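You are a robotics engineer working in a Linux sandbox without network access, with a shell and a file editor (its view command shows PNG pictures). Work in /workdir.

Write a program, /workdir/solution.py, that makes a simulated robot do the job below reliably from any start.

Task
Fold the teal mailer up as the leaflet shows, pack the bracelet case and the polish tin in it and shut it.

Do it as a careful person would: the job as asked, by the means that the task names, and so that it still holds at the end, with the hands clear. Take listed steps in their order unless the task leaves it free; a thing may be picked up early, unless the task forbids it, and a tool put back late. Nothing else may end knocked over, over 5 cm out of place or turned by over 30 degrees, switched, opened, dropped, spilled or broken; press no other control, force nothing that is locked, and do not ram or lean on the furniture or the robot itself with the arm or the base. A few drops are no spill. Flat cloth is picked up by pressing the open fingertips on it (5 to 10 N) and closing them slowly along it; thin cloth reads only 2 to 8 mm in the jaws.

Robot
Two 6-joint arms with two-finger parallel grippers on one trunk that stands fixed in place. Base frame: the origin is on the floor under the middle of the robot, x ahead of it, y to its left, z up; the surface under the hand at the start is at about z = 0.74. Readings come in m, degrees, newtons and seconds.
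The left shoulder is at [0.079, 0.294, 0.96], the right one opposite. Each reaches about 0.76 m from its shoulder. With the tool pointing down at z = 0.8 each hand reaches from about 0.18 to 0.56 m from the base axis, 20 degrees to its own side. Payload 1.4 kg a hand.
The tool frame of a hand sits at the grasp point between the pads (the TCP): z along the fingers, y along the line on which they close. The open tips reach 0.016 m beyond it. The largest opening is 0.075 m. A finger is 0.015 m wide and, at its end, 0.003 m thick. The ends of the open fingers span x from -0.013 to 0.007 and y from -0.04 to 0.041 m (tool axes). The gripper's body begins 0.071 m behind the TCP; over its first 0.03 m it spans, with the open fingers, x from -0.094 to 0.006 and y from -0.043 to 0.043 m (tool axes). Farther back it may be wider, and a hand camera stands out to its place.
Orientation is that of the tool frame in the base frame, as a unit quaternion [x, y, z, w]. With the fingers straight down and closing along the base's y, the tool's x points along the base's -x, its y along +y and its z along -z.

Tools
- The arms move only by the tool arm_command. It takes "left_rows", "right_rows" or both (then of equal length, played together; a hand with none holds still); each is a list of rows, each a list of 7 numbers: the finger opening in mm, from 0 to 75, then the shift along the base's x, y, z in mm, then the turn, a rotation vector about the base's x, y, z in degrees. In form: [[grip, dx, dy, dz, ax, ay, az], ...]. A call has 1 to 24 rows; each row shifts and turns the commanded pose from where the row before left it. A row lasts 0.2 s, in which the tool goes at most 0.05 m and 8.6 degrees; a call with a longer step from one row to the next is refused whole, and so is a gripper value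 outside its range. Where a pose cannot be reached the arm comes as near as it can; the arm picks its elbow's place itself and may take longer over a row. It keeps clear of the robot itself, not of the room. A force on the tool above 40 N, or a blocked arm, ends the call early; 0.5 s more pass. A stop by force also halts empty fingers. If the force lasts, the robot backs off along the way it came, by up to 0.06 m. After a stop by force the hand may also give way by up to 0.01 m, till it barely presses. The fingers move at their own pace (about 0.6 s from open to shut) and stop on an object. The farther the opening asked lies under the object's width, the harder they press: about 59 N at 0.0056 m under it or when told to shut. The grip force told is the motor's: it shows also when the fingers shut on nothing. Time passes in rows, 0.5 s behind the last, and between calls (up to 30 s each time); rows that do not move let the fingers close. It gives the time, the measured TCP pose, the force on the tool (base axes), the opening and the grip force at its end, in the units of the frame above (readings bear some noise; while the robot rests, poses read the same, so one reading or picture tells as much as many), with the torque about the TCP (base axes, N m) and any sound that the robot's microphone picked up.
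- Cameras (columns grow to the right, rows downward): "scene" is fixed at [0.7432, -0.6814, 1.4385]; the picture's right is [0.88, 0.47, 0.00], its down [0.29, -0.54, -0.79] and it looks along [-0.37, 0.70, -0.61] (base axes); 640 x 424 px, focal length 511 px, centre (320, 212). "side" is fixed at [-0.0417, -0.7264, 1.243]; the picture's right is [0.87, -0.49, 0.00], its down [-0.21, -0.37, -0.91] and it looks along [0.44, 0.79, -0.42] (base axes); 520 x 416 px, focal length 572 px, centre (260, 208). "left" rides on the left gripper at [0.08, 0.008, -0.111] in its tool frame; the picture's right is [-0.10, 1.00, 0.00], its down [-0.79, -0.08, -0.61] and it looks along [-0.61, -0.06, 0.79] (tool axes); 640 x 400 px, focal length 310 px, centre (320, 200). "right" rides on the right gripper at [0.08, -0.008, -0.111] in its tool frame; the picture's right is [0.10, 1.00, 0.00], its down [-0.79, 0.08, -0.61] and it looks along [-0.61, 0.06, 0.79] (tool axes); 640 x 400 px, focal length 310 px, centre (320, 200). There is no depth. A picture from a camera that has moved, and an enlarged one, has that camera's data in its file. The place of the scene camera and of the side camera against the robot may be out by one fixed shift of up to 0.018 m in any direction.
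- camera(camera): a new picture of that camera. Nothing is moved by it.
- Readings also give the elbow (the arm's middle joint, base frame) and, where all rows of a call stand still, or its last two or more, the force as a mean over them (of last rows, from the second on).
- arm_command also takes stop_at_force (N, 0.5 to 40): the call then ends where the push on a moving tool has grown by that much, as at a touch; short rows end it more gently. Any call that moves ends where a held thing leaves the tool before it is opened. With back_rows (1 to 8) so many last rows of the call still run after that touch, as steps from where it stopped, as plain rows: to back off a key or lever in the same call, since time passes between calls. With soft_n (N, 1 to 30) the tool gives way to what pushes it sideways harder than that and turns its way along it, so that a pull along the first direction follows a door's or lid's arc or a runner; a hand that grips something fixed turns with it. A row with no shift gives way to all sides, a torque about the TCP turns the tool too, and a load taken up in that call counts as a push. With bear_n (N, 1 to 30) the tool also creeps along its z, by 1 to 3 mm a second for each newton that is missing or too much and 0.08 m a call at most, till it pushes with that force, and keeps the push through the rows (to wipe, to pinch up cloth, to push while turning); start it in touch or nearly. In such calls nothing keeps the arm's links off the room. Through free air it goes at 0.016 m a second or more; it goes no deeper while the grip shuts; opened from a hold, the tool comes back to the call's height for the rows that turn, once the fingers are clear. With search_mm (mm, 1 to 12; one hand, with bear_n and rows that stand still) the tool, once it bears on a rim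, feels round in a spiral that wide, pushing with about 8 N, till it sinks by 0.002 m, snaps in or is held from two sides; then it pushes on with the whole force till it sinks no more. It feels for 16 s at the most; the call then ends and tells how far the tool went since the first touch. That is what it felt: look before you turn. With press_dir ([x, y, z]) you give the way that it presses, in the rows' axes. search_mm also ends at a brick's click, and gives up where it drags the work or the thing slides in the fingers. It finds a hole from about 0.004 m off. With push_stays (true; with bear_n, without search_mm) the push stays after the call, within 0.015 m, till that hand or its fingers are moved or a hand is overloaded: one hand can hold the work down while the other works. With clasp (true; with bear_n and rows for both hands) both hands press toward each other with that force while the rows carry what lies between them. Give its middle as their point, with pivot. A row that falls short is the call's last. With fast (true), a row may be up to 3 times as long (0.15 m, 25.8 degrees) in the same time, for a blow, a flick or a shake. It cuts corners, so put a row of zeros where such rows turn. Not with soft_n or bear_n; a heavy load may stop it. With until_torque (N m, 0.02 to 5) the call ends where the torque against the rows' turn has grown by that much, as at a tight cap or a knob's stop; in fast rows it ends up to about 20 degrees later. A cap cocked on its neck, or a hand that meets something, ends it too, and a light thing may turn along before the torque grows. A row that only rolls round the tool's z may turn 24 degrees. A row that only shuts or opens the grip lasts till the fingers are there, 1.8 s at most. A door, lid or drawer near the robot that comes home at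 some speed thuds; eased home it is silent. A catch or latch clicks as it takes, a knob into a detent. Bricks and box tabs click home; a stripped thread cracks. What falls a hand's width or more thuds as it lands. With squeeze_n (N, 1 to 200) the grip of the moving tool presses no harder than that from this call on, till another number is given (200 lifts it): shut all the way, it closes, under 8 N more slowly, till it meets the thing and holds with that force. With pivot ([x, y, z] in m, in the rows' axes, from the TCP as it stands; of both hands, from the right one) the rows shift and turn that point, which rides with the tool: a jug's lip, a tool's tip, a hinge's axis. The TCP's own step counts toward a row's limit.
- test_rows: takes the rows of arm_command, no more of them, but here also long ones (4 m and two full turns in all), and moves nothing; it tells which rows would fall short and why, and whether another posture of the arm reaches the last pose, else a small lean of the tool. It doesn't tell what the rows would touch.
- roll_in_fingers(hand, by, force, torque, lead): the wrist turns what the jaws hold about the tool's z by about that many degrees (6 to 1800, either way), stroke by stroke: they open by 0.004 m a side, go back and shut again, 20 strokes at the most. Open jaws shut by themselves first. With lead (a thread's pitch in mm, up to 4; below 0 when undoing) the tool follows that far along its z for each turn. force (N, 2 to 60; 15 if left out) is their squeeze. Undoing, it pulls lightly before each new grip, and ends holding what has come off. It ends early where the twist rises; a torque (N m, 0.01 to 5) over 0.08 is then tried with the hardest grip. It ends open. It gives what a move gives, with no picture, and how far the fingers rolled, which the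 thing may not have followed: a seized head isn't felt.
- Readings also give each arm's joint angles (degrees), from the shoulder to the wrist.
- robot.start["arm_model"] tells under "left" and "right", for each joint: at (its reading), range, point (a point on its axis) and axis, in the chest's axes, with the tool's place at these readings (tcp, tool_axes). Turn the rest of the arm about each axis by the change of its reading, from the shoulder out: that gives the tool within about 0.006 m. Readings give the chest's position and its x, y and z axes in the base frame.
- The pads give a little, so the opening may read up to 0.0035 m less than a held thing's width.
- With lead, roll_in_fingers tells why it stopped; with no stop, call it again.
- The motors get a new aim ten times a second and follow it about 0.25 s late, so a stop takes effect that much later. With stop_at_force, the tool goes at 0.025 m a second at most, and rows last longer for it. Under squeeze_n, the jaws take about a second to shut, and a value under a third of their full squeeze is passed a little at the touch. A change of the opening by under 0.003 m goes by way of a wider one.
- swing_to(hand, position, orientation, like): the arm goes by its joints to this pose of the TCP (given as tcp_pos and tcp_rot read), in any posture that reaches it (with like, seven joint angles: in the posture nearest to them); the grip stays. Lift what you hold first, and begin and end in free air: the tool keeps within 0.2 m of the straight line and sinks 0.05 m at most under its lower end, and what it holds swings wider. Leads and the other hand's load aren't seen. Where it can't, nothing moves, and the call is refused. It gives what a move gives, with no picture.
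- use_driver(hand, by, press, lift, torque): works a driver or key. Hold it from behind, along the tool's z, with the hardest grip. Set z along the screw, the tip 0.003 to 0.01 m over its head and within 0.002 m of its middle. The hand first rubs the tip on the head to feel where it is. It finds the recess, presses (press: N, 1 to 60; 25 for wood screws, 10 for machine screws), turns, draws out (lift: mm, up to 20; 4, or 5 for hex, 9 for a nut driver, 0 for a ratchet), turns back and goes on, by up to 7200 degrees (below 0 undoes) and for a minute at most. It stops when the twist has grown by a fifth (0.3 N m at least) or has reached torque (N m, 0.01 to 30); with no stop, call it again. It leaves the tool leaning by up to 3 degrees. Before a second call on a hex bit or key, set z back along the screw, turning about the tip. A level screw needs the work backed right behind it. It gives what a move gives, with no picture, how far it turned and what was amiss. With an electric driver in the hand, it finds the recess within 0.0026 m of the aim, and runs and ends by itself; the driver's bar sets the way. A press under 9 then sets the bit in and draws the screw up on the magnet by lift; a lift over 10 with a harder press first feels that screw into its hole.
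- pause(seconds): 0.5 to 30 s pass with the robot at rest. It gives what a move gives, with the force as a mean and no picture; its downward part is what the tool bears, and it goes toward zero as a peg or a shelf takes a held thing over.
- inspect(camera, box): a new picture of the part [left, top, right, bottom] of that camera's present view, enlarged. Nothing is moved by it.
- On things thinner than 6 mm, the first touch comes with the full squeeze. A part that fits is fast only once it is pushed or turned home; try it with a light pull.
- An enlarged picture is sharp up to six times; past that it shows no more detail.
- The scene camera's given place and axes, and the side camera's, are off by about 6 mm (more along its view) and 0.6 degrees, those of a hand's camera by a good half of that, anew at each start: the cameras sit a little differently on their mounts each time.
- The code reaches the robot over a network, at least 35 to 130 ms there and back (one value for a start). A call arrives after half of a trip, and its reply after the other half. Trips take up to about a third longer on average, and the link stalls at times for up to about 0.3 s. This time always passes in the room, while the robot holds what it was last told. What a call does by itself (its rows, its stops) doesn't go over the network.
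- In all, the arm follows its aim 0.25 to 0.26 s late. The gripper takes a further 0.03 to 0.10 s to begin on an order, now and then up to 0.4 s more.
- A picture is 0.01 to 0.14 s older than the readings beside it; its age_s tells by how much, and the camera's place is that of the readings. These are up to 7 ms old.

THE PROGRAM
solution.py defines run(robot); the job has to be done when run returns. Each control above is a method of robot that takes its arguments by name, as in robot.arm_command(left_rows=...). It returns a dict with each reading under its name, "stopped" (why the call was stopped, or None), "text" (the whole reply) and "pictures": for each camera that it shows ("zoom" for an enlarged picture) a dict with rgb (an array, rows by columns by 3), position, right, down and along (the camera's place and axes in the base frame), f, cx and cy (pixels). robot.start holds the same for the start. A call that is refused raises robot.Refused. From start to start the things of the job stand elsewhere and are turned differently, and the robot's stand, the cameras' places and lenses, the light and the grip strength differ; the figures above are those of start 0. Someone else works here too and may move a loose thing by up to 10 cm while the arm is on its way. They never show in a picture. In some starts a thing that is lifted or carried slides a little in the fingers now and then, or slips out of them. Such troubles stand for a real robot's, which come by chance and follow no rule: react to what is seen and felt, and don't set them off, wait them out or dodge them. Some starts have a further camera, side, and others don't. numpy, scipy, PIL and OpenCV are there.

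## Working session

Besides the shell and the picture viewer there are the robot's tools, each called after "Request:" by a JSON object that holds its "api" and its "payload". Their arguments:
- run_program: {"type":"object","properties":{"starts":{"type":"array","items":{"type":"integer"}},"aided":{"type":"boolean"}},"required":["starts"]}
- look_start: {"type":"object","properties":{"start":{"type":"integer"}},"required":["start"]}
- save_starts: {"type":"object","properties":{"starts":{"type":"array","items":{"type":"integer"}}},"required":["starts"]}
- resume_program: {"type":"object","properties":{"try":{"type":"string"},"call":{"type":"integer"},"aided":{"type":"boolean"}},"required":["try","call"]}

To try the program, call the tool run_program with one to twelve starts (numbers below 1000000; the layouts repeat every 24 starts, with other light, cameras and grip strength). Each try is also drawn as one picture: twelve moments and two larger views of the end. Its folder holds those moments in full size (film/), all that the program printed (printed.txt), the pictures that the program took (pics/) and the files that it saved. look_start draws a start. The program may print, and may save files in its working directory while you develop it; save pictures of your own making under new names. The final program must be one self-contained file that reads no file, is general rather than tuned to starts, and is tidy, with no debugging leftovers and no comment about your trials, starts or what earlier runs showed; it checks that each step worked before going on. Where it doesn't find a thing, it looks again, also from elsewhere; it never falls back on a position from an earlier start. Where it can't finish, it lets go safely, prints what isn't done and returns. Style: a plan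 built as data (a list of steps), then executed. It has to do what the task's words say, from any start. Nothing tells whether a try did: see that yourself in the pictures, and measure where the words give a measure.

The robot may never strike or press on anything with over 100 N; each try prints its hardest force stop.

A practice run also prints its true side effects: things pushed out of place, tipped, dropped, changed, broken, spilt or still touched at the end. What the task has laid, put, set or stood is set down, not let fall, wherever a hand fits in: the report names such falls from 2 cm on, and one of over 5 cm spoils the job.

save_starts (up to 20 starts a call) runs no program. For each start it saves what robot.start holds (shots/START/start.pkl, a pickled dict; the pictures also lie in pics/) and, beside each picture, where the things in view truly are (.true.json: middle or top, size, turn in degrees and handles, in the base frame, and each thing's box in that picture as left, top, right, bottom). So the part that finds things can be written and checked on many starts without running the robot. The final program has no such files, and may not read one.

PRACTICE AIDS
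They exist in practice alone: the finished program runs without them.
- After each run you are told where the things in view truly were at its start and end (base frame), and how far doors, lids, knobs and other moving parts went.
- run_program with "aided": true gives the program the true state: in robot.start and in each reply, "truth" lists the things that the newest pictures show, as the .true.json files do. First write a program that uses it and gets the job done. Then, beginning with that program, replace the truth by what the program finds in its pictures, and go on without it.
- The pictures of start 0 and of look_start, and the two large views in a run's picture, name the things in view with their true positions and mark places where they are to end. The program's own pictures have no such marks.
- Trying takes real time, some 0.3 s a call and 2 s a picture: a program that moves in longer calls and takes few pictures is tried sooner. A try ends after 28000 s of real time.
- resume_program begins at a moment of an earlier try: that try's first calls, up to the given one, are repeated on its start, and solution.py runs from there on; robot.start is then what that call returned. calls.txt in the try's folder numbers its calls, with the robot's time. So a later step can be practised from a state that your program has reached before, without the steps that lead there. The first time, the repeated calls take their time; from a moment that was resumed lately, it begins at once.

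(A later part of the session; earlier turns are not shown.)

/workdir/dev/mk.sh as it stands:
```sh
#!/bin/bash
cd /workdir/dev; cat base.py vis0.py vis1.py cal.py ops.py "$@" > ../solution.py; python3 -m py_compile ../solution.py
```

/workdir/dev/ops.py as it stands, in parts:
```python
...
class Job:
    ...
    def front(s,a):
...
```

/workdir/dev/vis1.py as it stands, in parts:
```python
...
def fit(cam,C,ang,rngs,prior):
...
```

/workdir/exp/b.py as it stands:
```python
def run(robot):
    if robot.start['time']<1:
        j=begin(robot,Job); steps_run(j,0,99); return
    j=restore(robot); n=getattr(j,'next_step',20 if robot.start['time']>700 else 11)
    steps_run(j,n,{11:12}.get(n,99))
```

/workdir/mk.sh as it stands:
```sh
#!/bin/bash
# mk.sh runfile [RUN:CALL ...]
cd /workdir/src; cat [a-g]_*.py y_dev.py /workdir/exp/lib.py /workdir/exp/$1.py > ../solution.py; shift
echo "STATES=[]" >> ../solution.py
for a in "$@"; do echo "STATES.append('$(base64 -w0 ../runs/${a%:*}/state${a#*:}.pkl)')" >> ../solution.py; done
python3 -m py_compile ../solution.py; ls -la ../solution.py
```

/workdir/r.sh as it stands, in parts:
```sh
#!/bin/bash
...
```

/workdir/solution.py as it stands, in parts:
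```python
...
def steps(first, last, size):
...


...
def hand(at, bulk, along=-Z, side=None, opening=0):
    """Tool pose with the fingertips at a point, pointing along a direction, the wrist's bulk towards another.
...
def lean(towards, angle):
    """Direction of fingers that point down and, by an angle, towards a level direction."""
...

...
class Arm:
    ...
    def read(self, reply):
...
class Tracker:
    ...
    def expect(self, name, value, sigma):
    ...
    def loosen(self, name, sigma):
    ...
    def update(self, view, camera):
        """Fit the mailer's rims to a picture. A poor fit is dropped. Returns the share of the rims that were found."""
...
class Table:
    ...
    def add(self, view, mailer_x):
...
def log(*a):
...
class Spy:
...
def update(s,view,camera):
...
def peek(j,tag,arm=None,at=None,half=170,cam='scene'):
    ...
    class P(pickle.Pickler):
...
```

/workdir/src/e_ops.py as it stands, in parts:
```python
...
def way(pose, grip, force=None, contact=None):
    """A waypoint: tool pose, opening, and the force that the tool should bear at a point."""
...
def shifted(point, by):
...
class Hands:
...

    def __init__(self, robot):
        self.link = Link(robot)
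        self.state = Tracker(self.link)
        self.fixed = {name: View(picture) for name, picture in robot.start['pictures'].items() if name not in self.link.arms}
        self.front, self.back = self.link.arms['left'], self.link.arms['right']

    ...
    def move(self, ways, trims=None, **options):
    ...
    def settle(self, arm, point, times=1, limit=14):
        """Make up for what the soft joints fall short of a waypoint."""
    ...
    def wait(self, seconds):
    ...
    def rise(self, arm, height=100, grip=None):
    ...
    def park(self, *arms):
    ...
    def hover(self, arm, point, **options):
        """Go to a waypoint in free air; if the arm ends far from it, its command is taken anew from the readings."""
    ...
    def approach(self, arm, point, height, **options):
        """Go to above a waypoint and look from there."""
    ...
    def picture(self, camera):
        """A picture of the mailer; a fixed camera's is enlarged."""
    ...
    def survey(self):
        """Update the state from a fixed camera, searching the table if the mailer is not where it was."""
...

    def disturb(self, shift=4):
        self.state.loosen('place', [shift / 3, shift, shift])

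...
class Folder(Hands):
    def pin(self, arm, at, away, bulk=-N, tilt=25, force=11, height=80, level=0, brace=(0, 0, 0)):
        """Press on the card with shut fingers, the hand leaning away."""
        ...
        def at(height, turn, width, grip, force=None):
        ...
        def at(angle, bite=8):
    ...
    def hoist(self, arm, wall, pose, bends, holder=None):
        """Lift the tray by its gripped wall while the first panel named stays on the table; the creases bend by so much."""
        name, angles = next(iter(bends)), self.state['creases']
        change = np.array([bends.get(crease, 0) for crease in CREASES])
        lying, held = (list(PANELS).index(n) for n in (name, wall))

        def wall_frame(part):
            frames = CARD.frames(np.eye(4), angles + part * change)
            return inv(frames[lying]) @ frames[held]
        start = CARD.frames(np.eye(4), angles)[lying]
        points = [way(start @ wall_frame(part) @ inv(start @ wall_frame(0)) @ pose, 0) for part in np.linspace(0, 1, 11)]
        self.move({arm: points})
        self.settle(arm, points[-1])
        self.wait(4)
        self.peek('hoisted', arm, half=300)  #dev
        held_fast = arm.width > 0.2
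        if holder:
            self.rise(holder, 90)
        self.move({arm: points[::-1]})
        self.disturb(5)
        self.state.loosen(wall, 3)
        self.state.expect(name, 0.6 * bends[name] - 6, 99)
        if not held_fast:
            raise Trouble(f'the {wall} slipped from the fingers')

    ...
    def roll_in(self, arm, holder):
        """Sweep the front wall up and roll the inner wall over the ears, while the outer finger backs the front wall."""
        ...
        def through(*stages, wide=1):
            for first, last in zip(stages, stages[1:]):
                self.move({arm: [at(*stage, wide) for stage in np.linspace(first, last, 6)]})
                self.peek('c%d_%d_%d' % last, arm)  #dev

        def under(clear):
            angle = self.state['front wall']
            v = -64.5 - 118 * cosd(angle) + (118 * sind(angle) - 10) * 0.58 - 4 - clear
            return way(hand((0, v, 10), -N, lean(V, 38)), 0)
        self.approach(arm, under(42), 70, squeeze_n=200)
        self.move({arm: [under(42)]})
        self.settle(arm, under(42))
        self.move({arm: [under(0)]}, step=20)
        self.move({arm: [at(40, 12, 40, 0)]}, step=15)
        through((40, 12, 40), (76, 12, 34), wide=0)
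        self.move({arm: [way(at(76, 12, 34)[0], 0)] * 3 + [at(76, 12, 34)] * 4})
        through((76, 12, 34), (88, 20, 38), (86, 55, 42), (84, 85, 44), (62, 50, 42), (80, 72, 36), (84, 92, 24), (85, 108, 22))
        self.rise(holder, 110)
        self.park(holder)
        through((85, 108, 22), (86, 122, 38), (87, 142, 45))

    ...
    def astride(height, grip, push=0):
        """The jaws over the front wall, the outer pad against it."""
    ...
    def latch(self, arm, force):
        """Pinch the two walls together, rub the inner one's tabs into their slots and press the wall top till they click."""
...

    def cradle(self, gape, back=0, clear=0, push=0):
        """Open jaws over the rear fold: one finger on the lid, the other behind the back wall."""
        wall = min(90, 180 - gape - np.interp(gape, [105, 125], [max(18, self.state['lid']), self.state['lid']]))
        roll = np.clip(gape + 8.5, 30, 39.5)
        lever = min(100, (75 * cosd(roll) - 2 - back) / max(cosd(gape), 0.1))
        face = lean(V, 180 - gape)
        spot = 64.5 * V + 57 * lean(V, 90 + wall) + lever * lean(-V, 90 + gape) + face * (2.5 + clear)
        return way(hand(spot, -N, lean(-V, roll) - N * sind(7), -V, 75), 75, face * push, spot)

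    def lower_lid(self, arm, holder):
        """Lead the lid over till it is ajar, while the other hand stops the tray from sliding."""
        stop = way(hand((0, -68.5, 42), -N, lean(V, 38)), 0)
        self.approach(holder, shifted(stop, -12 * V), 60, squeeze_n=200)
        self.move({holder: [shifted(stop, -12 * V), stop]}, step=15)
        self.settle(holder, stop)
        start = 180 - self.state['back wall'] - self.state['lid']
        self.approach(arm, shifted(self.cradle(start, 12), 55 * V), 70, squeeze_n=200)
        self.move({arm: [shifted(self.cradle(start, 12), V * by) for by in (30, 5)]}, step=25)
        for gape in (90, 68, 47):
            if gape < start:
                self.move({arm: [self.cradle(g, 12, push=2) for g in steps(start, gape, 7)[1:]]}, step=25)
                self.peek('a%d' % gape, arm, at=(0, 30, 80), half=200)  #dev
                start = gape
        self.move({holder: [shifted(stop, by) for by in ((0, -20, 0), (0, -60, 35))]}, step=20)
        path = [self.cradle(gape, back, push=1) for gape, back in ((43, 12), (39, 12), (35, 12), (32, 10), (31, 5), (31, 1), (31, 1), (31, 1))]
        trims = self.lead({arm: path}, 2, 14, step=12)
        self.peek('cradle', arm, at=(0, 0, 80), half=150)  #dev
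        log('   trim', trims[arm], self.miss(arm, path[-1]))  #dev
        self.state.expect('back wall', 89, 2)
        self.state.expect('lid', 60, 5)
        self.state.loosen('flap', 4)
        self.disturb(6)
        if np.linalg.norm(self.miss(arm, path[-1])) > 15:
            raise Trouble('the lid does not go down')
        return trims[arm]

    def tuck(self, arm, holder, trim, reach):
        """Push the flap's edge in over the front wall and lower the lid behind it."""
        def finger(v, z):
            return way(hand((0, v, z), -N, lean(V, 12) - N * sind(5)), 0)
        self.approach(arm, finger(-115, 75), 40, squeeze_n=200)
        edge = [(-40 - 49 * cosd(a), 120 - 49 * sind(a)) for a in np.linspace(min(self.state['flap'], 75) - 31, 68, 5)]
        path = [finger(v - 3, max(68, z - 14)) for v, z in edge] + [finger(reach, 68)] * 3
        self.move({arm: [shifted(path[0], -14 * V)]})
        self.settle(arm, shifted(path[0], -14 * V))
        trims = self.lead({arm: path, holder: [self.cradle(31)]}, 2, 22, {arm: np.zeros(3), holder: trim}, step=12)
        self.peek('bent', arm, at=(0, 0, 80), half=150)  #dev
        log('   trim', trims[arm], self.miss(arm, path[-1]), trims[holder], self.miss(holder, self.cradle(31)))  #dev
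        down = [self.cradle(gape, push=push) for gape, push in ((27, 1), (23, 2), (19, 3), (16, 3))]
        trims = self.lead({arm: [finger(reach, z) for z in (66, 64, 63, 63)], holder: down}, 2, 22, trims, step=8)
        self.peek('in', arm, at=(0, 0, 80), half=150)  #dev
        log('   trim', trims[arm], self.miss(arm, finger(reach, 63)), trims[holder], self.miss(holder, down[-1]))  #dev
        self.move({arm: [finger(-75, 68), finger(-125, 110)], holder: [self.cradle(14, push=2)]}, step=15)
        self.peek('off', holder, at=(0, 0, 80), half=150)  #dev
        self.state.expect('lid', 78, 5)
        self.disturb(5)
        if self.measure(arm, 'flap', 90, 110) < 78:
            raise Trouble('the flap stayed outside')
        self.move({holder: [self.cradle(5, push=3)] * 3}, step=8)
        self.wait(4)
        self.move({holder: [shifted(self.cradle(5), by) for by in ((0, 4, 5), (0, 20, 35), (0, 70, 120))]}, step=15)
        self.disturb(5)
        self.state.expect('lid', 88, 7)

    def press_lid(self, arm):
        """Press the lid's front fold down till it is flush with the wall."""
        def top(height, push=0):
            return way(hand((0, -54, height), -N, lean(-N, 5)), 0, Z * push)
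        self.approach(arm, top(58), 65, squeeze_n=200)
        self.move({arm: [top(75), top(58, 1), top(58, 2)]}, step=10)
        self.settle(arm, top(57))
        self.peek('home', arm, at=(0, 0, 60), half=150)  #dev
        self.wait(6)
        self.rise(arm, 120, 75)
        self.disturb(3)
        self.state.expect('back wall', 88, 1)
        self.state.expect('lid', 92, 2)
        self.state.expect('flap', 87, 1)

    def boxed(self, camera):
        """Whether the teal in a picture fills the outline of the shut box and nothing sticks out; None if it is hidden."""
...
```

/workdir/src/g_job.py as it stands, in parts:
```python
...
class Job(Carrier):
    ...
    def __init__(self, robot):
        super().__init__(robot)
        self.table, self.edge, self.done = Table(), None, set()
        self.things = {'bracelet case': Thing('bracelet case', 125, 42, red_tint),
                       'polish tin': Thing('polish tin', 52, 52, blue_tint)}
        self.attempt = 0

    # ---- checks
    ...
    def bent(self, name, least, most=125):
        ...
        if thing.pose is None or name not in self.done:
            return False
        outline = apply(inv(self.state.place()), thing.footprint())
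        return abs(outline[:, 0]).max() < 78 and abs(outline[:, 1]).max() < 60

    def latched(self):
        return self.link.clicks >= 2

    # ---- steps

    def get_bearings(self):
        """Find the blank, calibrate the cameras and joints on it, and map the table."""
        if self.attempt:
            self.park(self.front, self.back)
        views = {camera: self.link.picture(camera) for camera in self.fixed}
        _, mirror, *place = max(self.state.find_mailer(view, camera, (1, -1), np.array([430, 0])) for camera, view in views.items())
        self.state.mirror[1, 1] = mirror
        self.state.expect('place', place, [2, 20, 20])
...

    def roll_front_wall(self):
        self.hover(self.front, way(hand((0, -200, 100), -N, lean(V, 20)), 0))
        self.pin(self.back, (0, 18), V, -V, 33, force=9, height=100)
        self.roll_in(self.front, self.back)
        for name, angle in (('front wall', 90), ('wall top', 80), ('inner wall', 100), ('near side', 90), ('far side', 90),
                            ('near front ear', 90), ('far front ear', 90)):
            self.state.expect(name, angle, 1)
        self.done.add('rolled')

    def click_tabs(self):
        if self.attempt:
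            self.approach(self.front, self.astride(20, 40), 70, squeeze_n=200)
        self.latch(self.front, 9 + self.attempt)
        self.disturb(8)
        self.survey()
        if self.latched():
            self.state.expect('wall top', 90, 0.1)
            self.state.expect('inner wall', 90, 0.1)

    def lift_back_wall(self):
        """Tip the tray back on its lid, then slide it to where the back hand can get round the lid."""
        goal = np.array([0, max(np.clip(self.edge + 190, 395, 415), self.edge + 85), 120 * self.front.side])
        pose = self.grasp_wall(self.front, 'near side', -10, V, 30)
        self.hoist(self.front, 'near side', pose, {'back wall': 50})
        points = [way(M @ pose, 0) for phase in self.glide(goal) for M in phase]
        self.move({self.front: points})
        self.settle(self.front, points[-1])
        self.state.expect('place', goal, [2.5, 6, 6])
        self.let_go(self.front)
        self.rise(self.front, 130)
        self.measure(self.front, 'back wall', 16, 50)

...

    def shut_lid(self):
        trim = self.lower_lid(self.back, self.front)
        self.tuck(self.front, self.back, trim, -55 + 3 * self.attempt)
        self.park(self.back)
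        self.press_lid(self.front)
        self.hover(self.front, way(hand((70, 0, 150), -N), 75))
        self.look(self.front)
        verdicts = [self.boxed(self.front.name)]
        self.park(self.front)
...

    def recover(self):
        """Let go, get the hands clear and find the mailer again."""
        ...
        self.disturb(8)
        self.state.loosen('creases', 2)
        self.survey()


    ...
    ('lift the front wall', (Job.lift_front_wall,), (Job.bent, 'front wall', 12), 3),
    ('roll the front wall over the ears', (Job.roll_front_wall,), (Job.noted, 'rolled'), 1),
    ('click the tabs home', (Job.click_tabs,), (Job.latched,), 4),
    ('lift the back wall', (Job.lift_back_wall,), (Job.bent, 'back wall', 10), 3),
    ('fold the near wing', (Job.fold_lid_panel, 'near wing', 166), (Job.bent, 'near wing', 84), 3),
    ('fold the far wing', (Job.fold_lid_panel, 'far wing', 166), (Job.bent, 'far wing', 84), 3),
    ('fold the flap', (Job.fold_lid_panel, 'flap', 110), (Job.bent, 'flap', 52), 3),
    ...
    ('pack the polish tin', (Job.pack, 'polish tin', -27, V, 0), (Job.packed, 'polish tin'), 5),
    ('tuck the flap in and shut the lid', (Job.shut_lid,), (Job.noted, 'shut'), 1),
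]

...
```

```bash
cd /workdir; ./r.sh 0 .
```

```text
== runs/070_start22
## 11 roll the front wall over the ears t=0
265 left 0.89 fw=19/21~1 fw=11/-0~0
271 >> c76_12_34 iw=6 wt=6 fw=76 F [ 1 -1 -1] tip [ 1 -86 92] w 0.0
274 >> c88_20_38 wt=8 fw=90 F [-2 -2 -0] tip [ 1 -83 79] w 56.0
276 >> c86_55_42 wt=31 iw=13 nfe=95 ffe=98 F [-1 -4 1] tip [ 1 -66 71] w 56.1
278 >> c84_85_44 wt=65 ffe=110 fs=82 F [-0 -3 3] tip [ 0 -55 54] w 60.3
280 >> c62_50_42 iw=3 wt=38 fw=70 nfe=91 ffe=92 F [-1 -0 -0] tip [ 1 -99 78] w 56.5
282 >> c80_72_36 wt=55 iw=8 fw=86 F [-4 -1 1] tip [ -1 -62 66] w 52.1
284 >> c84_92_24 wt=79 iw=12 fw=88 ffe=98 fs=87 F [2 1 5] tip [ -2 -58 52] w 37.4
286 >> c85_108_22 wt=87 iw=34 ffe=92 fs=91 ns=90 F [ 6 -4 7] tip [ -2 -60 42] w 29.4
290 >> c86_122_38 iw=30 fw=89 wt=97 ffe=90 F [-0 -1 -0] tip [ -5 -52 31] w 41.8
292 >> c87_142_45 iw=45 wt=99 F [ 6 -4 3] tip [ -4 -51 19] w 36.9
saved 292 t 420.9
## 12 click the tabs home t=421
295 >> pinched iw=102 wt=78 F [-5 2 -2] tip [ 2 -65 12] w 5.7
298 >> rubbed F [ 4 -2 21] tip [ -1 -65 4] w 6.0
 [304] heard: click, click
305 >> top wt=88 iw=91 F [ 2 -1 13] tip [ 4 -63 61] w 0.0
307 scene 0.91 wt=88/80~1 iw=91/100~1
saved 307 t 439.7
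```

```bash
cd /workdir; sed -n 1,215p src/d_track.py
```

```text
# ---------------------------------------------------------------- where everything is

class Tracker:
    """One Kalman estimate of the joints' offsets, the cameras' errors, the mailer's place and its creases."""
    PARTS = {'left': [2.5] * 6, 'right': [2.5] * 6,
             'left slack': [0.25] * 3 + [1.2] * 3, 'right slack': [0.25] * 3 + [1.2] * 3,
             'scene': [0.5] * 3 + [9] * 3, 'side': [0.5] * 3 + [9] * 3,
             'place': [2, 25, 25], 'creases': [0.01] * len(CREASES)}
    DOUBT = 15

    def __init__(self, link):
        self.link = link
        ends = np.cumsum([len(sigmas) for sigmas in self.PARTS.values()])
        self.at = {name: np.arange(end - len(sigmas), end) for (name, sigmas), end in zip(self.PARTS.items(), ends)}
        self.at.update({name: self.at['creases'][i:i + 1] for i, name in enumerate(CREASES)})
        self.x = np.zeros(ends[-1])
        self.P = np.diag(np.concatenate(list(self.PARTS.values())) ** 2.0)
        self.pivot = {name: np.zeros(3) for name in link.arms}
        self.mirror = np.eye(4)
        self.random = np.random.default_rng(0)

    def __getitem__(self, name):
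        values = self.x[self.at[name]]
        return values if len(values) > 1 else float(values[0])

    def sigma(self, name):
        return float(np.sqrt(np.diag(self.P)[self.at[name]].max()))

    def expect(self, name, value, sigma):
        at = self.at[name]
        self.x[at] = value
        self.P[at, :] = self.P[:, at] = 0
        self.P[at, at] = np.square(sigma)

    def loosen(self, name, sigma):
        self.P[self.at[name], self.at[name]] += np.square(sigma)

    def place(self, values=None):
        """The mailer's frame in the base frame; it is left-handed if the lid lies to the robot's left."""
        yaw, x, y = self['place'] if values is None else values
        return frame(rot(yaw * Z), (x, y, TABLE + HALF_CARD)) @ np.diag([-1, -self.mirror[1, 1], 1, 1])

    def slack(self, arm):
        values = self[arm.name + ' slack']
        return about(self.pivot[arm.name], values[:3], values[3:])

    def tool(self, arm):
        """Where the tool truly is, in the base frame."""
        true, read = arm.chain(arm.joints + self[arm.name])[0], arm.chain(arm.joints)[0]
        return self.slack(arm) @ true @ inv(read) @ arm.pose

    def command(self, arm, goal, force=None, contact=TIP):
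        """The pose to command so that the tool truly gets to a goal, bearing a force at a point of its own."""
        goal = inv(self.slack(arm)) @ goal
        joints, _ = arm.solve(goal, arm.joints + self[arm.name])
        true, axes, points = arm.chain(joints)
        if force is not None:
            give = np.cross(axes, apply(true, contact) - points) @ force / 1000 / arm.STIFFNESS
            for i in (5, 4, 3):
                goal = about(points[i], -np.degrees(give[i]) * axes[i]) @ goal
            goal = frame(p=-give[:3] @ np.cross(axes[:3], points[3] - points[:3]) - 0.3 * force) @ goal
        return arm.chain(joints - self[arm.name])[0] @ inv(true) @ goal

    def aim_view(self, view, camera):
        """Put a picture's camera where it is believed to be; list the state's screws that move it."""
        if camera not in self.link.arms:
            centre, values = view.given[:3, 3], self[camera]
            view.pose = about(centre, values[:3], values[3:]) @ view.given
            return self.free_screws(camera, centre)
        arm = self.link.arms[camera]
        view.pose = self.tool(arm) @ frame(p=arm.lens_shift) @ inv(arm.pose) @ view.given
        _, axes, points = arm.chain(arm.joints + self[camera])
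        return list(zip(self.at[camera], axes, points)) + self.free_screws(camera + ' slack', self.pivot[camera])

    def free_screws(self, name, centre):
        return list(zip(self.at[name], [*np.eye(3)] * 2, [centre] * 3 + [None] * 3))

    def robot_hulls(self, camera):
        hulls = []
        for arm in self.link.arms.values():
            parts = gripper_hulls(arm.width) + ([arm.load] if arm.load is not None else [])
            if arm.name != camera:
                parts += [box((-135, -5), (-40, 40), (-100, -230)), box((0, 100), (-22, 22), (-90, -140))]
                joints, cube = arm.chain(arm.joints + self[arm.name])[2], box(*[(-38, 38)] * 3)
                hulls += [np.r_[a + cube, b + cube] for a, b in zip(joints[1:4], joints[2:5])]
            hulls += [apply(self.tool(arm), part) for part in parts]
        return hulls

    def prepare(self, view, camera):
        screws = self.aim_view(view, camera)
        view.hide(self.robot_hulls(camera))
        return screws

    def linearise(self, view, camera):
        """The visible rim points, and how far each moves along its normal with each part of the state."""
        screws = self.prepare(view, camera)
        place = self.place()
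        frames = CARD.frames(place, self['creases'])
        rims = CARD.rims(view, frames)
        doubtful = CARD.carries[[self.sigma(name) > self.DOUBT for name in CREASES]].any(0)
        index, X, pixels, normals, outer = (values[~doubtful[CARD.panel[rims[0]]]] for values in rims)
        slope = np.stack([np.sum((view.project(X + 0.1 * d) - pixels) * normals, 1) * 10 for d in np.eye(3)], 1)

        def column(axis, point):
            return slope @ axis if point is None else np.radians(np.sum(slope * np.cross(axis, X - point), 1))
        J = np.zeros((len(index), len(self.x)))
        for i, axis, point in screws:
            J[:, i] = -column(axis, point)
        for i, axis, point in zip(self.at['place'], (Z, N, V), (place[:3, 3], None, None)):
            J[:, i] = column(axis, point)
        for k, name in enumerate(CREASES):
            M, (_, point, axis, _) = frames[k + 1], PANELS[name]
            turn = column(M[:3, :3] @ axis * self.mirror[1, 1], apply(M, point))
            J[:, self.at[name][0]] = turn * CARD.carries[k, CARD.panel[index]]
        return index, pixels, normals, outer, J

    def search(self, view, pixels, normals, outer, A, start, spread):
        """Cross-entropy search for the whitened state that lays the rims on the picture's edges."""
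        _, sizes, basis = np.linalg.svd(A, full_matrices=False)
        basis = basis[sizes * spread > 0.4 * np.sqrt(min(len(A), 30))]
        if not len(basis):
            return start
        effect, origin = A @ basis.T, basis @ start
        reach = int(np.clip(3.2 * spread * np.linalg.norm(effect, axis=1).max(), 8, 110))
        found = view.evidence(pixels, normals, outer, np.arange(-reach, reach + 1.0)).astype(np.float32)
        levels = np.array([cv2.GaussianBlur(cv2.dilate(found, np.ones((1, 2 * w + 1), np.uint8)), (4 * w + 1, 1), 0.7 * w)
                           for w in (1, 2, 4, 8, 16)])
        levels[..., [0, -1]] = 0
        mean, cov, rows = np.zeros(len(basis)), np.eye(len(basis)) * spread ** 2, np.arange(len(A))
        for _ in range(12):
            tries = self.random.multivariate_normal(mean, cov, 500)
            offsets = tries @ effect.T
            level = np.clip(np.log2(0.3 * offsets.std(0) + 1e-3), 0, 4).round().astype(int)
            hits = levels[level, rows, np.clip(offsets.round().astype(int) + reach, 0, 2 * reach)]
            best = tries[np.argsort(0.5 * np.sum((origin + tries) ** 2, 1) - 0.35 * hits.sum(1))[:45]]
            mean, cov = best.mean(0), 0.75 * np.atleast_2d(np.cov(best.T)) + 0.25 * cov
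        return start + mean @ basis

    def update(self, view, camera):
        """Fit the mailer's rims to a picture. A poor fit is dropped. Returns the share of the rims that were found."""
        if camera in self.link.arms:
            self.expect(camera + ' slack', 0, self.PARTS[camera + ' slack'])
            self.loosen(camera, 0.08)
            self.pivot[camera] = apply(self.tool(self.link.arms[camera]), TIP)
        values, vectors = np.linalg.eigh(self.P)
        root, prior, state = vectors * np.sqrt(values.clip(0)), self.x.copy(), np.zeros(len(self.x))
        for spread in (1.3, 0.4, 0, 0, 0):
            index, pixels, normals, outer, J = self.linearise(view, camera)
            if len(index) < 25:
                self.x = prior
                return 0.0
            A = J @ root
            if spread:
                state = self.search(view, pixels, normals, outer, A, state, spread)
            else:
                offsets = np.arange(-5, 5.1)
                found = view.evidence(pixels, normals, outer, offsets) * np.exp(-offsets ** 2 / 30)
                error = offsets[found.argmax(1)]
                error = error + view.rim(pixels + error[:, None] * normals, normals)
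                good, line = (found.max(1) > 0.25) & (abs(error) < 3.5), CARD.line[index]
                count = np.bincount(line, good)
                good &= ((count >= 3) & (count > 0.45 * np.bincount(line)))[line]
                blur = 0.25 + 0.3 * np.linalg.norm(J[:, self.at['place'][1:]], axis=1)
                weight = good / (0.5 + count[line] * blur ** 2 / 3) / (1 + (error / 1.5) ** 2)
                information = np.eye(len(state)) + A.T @ (A * weight[:, None])
                state = np.linalg.solve(information, A.T @ (weight * (error + A @ state)))
            self.x = prior + root @ state
        share = float(np.mean(good & (abs(error) < 2)))
        if share < 0.45 or good.sum() < 20:
            self.x = prior
            return 0.0
        self.P = root @ np.linalg.solve(information, root.T)
        return share

    def scan(self, view, camera, name, angles):
        """How well a fitted picture agrees with each of these angles of a crease."""
        self.aim_view(view, camera)
        scores, creases = [], self['creases'].copy()
        for angle in angles:
            creases[CREASES.index(name)] = angle
            _, _, pixels, normals, outer = CARD.rims(view, CARD.frames(self.place(), creases))
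            offsets = np.arange(-5, 5.1)
            found = view.evidence(pixels, normals, outer, offsets) * np.exp(-offsets ** 2 / 60)
            scores.append(np.sum(found.max(1) - 0.4))
        return np.array(scores)

    def find_lens(self, arm):
        """Shift a hand's camera on its mount so that it sees the open fingertips where they are."""
        view = self.link.picture(arm.name, (200, 115, 440, 215))
        view.pose = mount = inv(arm.pose) @ view.pose
        tips, seen = [np.array([5.5, s * (arm.width / 2 + 1.3), 15.6]) for s in (-1, 1)], []
        for tip in tips:
            left, top = np.maximum(np.int32(view.project(tip)) - 70, 0)
            window = view.rgb[top:top + 170, left:left + 140].max(2)
            dark = np.uint8(window < np.percentile(window, (5, 60)).mean())
            _, labels, stats, _ = cv2.connectedComponentsWithStats(dark)
            finger = labels == 1 + stats[1:, 4].argmax()
            row = np.flatnonzero(finger.any(1))[0]
            seen.append([left + np.nonzero(finger[row:row + 3])[1].mean(), top + row - 0.5])

        def errors(shift):
            view.pose = frame(p=shift) @ mount
            return np.r_[(view.project(tips) - seen).ravel(), shift / 4]
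        fit = least_squares(errors, np.zeros(3))
        good = np.abs(fit.fun[:4]).max() < 4 and np.abs(fit.x).max() < 11
        if good:
            arm.lens_shift = fit.x
        return good

    def find_mailer(self, view, camera, mirrors, near):
        """Match the mailer's silhouette, as it would look near a place, all over the table: (score, mirror, yaw, x, y)."""
        self.prepare(view, camera)
        cell, corner = 4.0, np.array([-50.0, -700.0])
        grid = level_grid(corner, cell, (260, 350), TABLE)
        pixels = view.project(grid)
```

```bash
cd /workdir; python3 - <<'E'
p='src/e_ops.py'; s=open(p).read()
s=s.replace('''    def disturb(self, shift=4):''','''    def recognise(self, shapes, *arms):
        """Of the shapes that the mailer may have, each a table of creases' angles and their spread, take the best fit."""
        kept, fits = (self.state.x.copy(), self.state.P.copy()), []
        for shape in shapes:
            self.state.x, self.state.P = (values.copy() for values in kept)
            for name, (angle, spread) in shape.items():
                self.state.expect(name, angle, spread)
            shares = [self.state.update(self.picture(camera), camera) for camera in (*self.fixed, *(arm.name for arm in arms))]
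            fits.append((sum(shares), self.state.x, self.state.P))
        log('   shapes', np.array([fit[0] * 100 for fit in fits]))  #dev
        share, self.state.x, self.state.P = max(fits, key=lambda fit: fit[0])
        return share > 0 or self.survey()

    def disturb(self, shift=4):''')
a=s.index("        self.approach(arm, under(42), 70"); b=s.index("        self.rise(holder, 110)\n        self.park(holder)\n        through((85")
s=s[:a]+'''        present = self.state['front wall'], self.state['wall top'] + self.state['inner wall'], 36
        if present[1] > 55:
            self.approach(arm, at(present[0] - 10, *present[1:]), 70, squeeze_n=200)
            through((present[0] - 10, *present[1:]), (84, 96, 26), (85, 108, 22))
        else:
            self.approach(arm, under(42), 70, squeeze_n=200)
            self.move({arm: [under(42)]})
            self.settle(arm, under(42))
            self.move({arm: [under(0)]}, step=20)
            self.move({arm: [at(40, 12, 40, 0)]}, step=15)
            through((40, 12, 40), (76, 12, 34), wide=0)
            self.move({arm: [way(at(76, 12, 34)[0], 0)] * 3 + [at(76, 12, 34)] * 4})
            through((76, 12, 34), (88, 20, 38), (86, 55, 42), (84, 85, 44), (62, 50, 42), (80, 72, 36), (84, 92, 24), (85, 108, 22))
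'''+s[b:]
a=s.index("        stop = way(hand((0, -68.5, 42)"); b=s.index("        path = [self.cradle(gape, back, push=1)")
s=s[:a]+'''        stop = way(hand((0, -68.5, 42), -N, lean(V, 38)), 0)
        start = 180 - self.state['back wall'] - self.state['lid']
        if start > 50:
            self.approach(holder, shifted(stop, -12 * V), 60, squeeze_n=200)
            self.move({holder: [shifted(stop, -12 * V), stop]}, step=15)
            self.settle(holder, stop)
        self.approach(arm, shifted(self.cradle(start, 12), 55 * V), 70, squeeze_n=200)
        self.move({arm: [shifted(self.cradle(start, 12), V * by) for by in (30, 5)]}, step=25)
        if start > 50:
            self.move({arm: [self.cradle(gape, 12, push=2) for gape in steps(start, 47, 7)[1:]]}, step=25)
            self.peek('a47', arm, at=(0, 30, 80), half=200)  #dev
            self.move({holder: [shifted(stop, by) for by in ((0, -20, 0), (0, -60, 35))]}, step=20)
'''+s[b:]
a=s.index("        self.state.expect('lid', 78, 5)"); b=s.index("        self.move({holder: [self.cradle(5, push=3)]")
s=s[:a]+s[b:]
s=s.replace("""(0, 70, 120))]}, step=15)
        self.disturb(5)
        self.state.expect('lid', 88, 7)
""","""(0, 70, 120))]}, step=15)
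        self.disturb(6)
""")
s=s.replace("        self.wait(4)\n        self.move({holder: [shifted(self.cradle(5)","        self.wait(4)\n        self.peek('down', holder, at=(0, 0, 80), half=150)  #dev\n        self.move({holder: [shifted(self.cradle(5)")
s=s.replace("def cradle(self, gape, back=0, clear=0, push=0)","def cradle(self, gape, back=0, push=0)").replace("face * (2.5 + clear)","face * 2.5")
s=s.replace("""        self.disturb(3)
        self.state.expect('back wall', 88, 1)
        self.state.expect('lid', 92, 2)
        self.state.expect('flap', 87, 1)
""","""        self.disturb(3)
""")
open(p,'w').write(s)
p='src/g_job.py'; s=open(p).read()
s=s.replace('''
    def __init__(self, robot):
        super().__init__(robot)
        self.table''','''    WALL_SHAPES = [{'front wall': (90, 1), 'wall top': (82, 2), 'inner wall': (98, 2)},
                   {'front wall': (50, 9), 'wall top': (38, 8), 'inner wall': (60, 18)},
                   {'front wall': (40, 9), 'wall top': (20, 8), 'inner wall': (6, 6)}]
    LID_SHAPES = [{'back wall': (88, 1.5), 'lid': (90, 4), 'flap': (88, 2)},
                  {'back wall': (84, 4), 'lid': (60, 9), 'flap': (65, 6)},
                  {'back wall': (50, 7), 'lid': (45, 10), 'flap': (65, 6)}]

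    def __init__(self, robot):
        super().__init__(robot)
        self.table''')
s=s.replace("        self.attempt = 0\n","        self.attempt, self.shapes = 0, [{}]\n")
a=s.index("    def roll_front_wall"); b=s.index("    def lift_back_wall")
s=s[:a]+'''    def roll_front_wall(self):
        self.hover(self.front, way(hand((0, -200, 100), -N, lean(V, 20)), 0))
        self.pin(self.back, (0, 18), V, -V, 33, force=9, height=100)
        self.shapes = self.WALL_SHAPES
        self.roll_in(self.front, self.back)
        for name in ('front wall', 'near side', 'far side', 'near front ear', 'far front ear'):
            self.state.expect(name, 90, 1.5)
        self.done.add('rolled')

    def click_tabs(self):
        if self.state['front wall'] < 75:
            self.roll_front_wall()
        elif self.attempt:
            self.approach(self.front, self.astride(20, 40), 70, squeeze_n=200)
        self.latch(self.front, 9 + self.attempt)
        self.disturb(8)
        if self.latched():
            self.shapes = [dict.fromkeys(('front wall', 'wall top', 'inner wall'), (90, 0.5))]
        self.recognise(self.shapes, self.front)

'''+s[b:]
a=s.index("    def shut_lid"); b=s.index("    def recover")
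s=s[:a]+'''    def close_lid(self):
        self.shapes = self.LID_SHAPES
        trim = self.lower_lid(self.back, self.front)
        self.tuck(self.front, self.back, trim, -55 + 2 * self.attempt)
        self.park(self.back)
        self.hover(self.front, way(hand((70, -30, 190), -N), 75))
        self.peek('free', at=(0, 0, 60), half=150)  #dev
        self.recognise(self.shapes, self.front)

    def press_home(self):
        if not self.lid_down():
            self.close_lid()
        self.press_lid(self.front)
        self.hover(self.front, way(hand((70, 0, 150), -N), 75))
        self.recognise(self.shapes, self.front)
        verdicts = [self.boxed(self.front.name)]
        self.park(self.front)
        self.peek('end', at=(0, 0, 60), half=150)  #dev
        verdicts += [self.boxed(camera) for camera in self.fixed]
        if True in verdicts and False not in verdicts:
            self.done.add('shut')

'''+s[b:]
s=s.replace("""        self.state.loosen('creases', 2)
        self.survey()""","""        self.state.loosen('creases', 2)
        self.recognise(self.shapes)""")
s=s.replace("""    # ---- steps
""","""    def lid_down(self):
        return self.bent('back wall', 80) and self.bent('lid', 78)

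    # ---- steps
""")
s=s.replace("    ('tuck the flap in and shut the lid', (Job.shut_lid,), (Job.noted, 'shut'), 1),\n","    ('lead the lid over and tuck the flap in', (Job.close_lid,), (Job.lid_down,), 4),\n    ('press the lid shut', (Job.press_home,), (Job.noted, 'shut'), 2),\n")
s=s.replace("(Job.noted, 'rolled'), 1)","(Job.noted, 'rolled'), 3)").replace("(Job.latched,), 4)","(Job.latched,), 5)").replace("'near wing', 84), 3","'near wing', 90), 4").replace("'far wing', 84), 3","'far wing', 90), 4")
open(p,'w').write(s)
E
sed -i 's/{11:12}/{}/' exp/b.py; ./mk.sh b; python3 -m pyflakes solution.py 2>/dev/null | head; tail -22 src/g_job.py
```

```text
-rw-r--r-- 1 agent agent 98616 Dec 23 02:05 ../solution.py
    ('pack the bracelet case', (Job.pack, 'bracelet case', 27, -N, 10), (Job.packed, 'bracelet case'), 5),
    ('pack the polish tin', (Job.pack, 'polish tin', -27, V, 0), (Job.packed, 'polish tin'), 5),
    ('lead the lid over and tuck the flap in', (Job.close_lid,), (Job.lid_down,), 4),
    ('press the lid shut', (Job.press_home,), (Job.noted, 'shut'), 2),
]


def carry_out(job, action, check, tries):
    """Try a step till its check holds; returns None, or why it does not."""
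    reason = 'it did not take'
    for job.attempt in range(tries):
        if check[0](job, *check[1:]):
            return None
        try:
            action[0](job, *action[1:])
        except Trouble as trouble:
            reason = str(trouble)
            log('!! trouble', reason)  #dev
            job.recover()
    return None if check[0](job, *check[1:]) else reason
```

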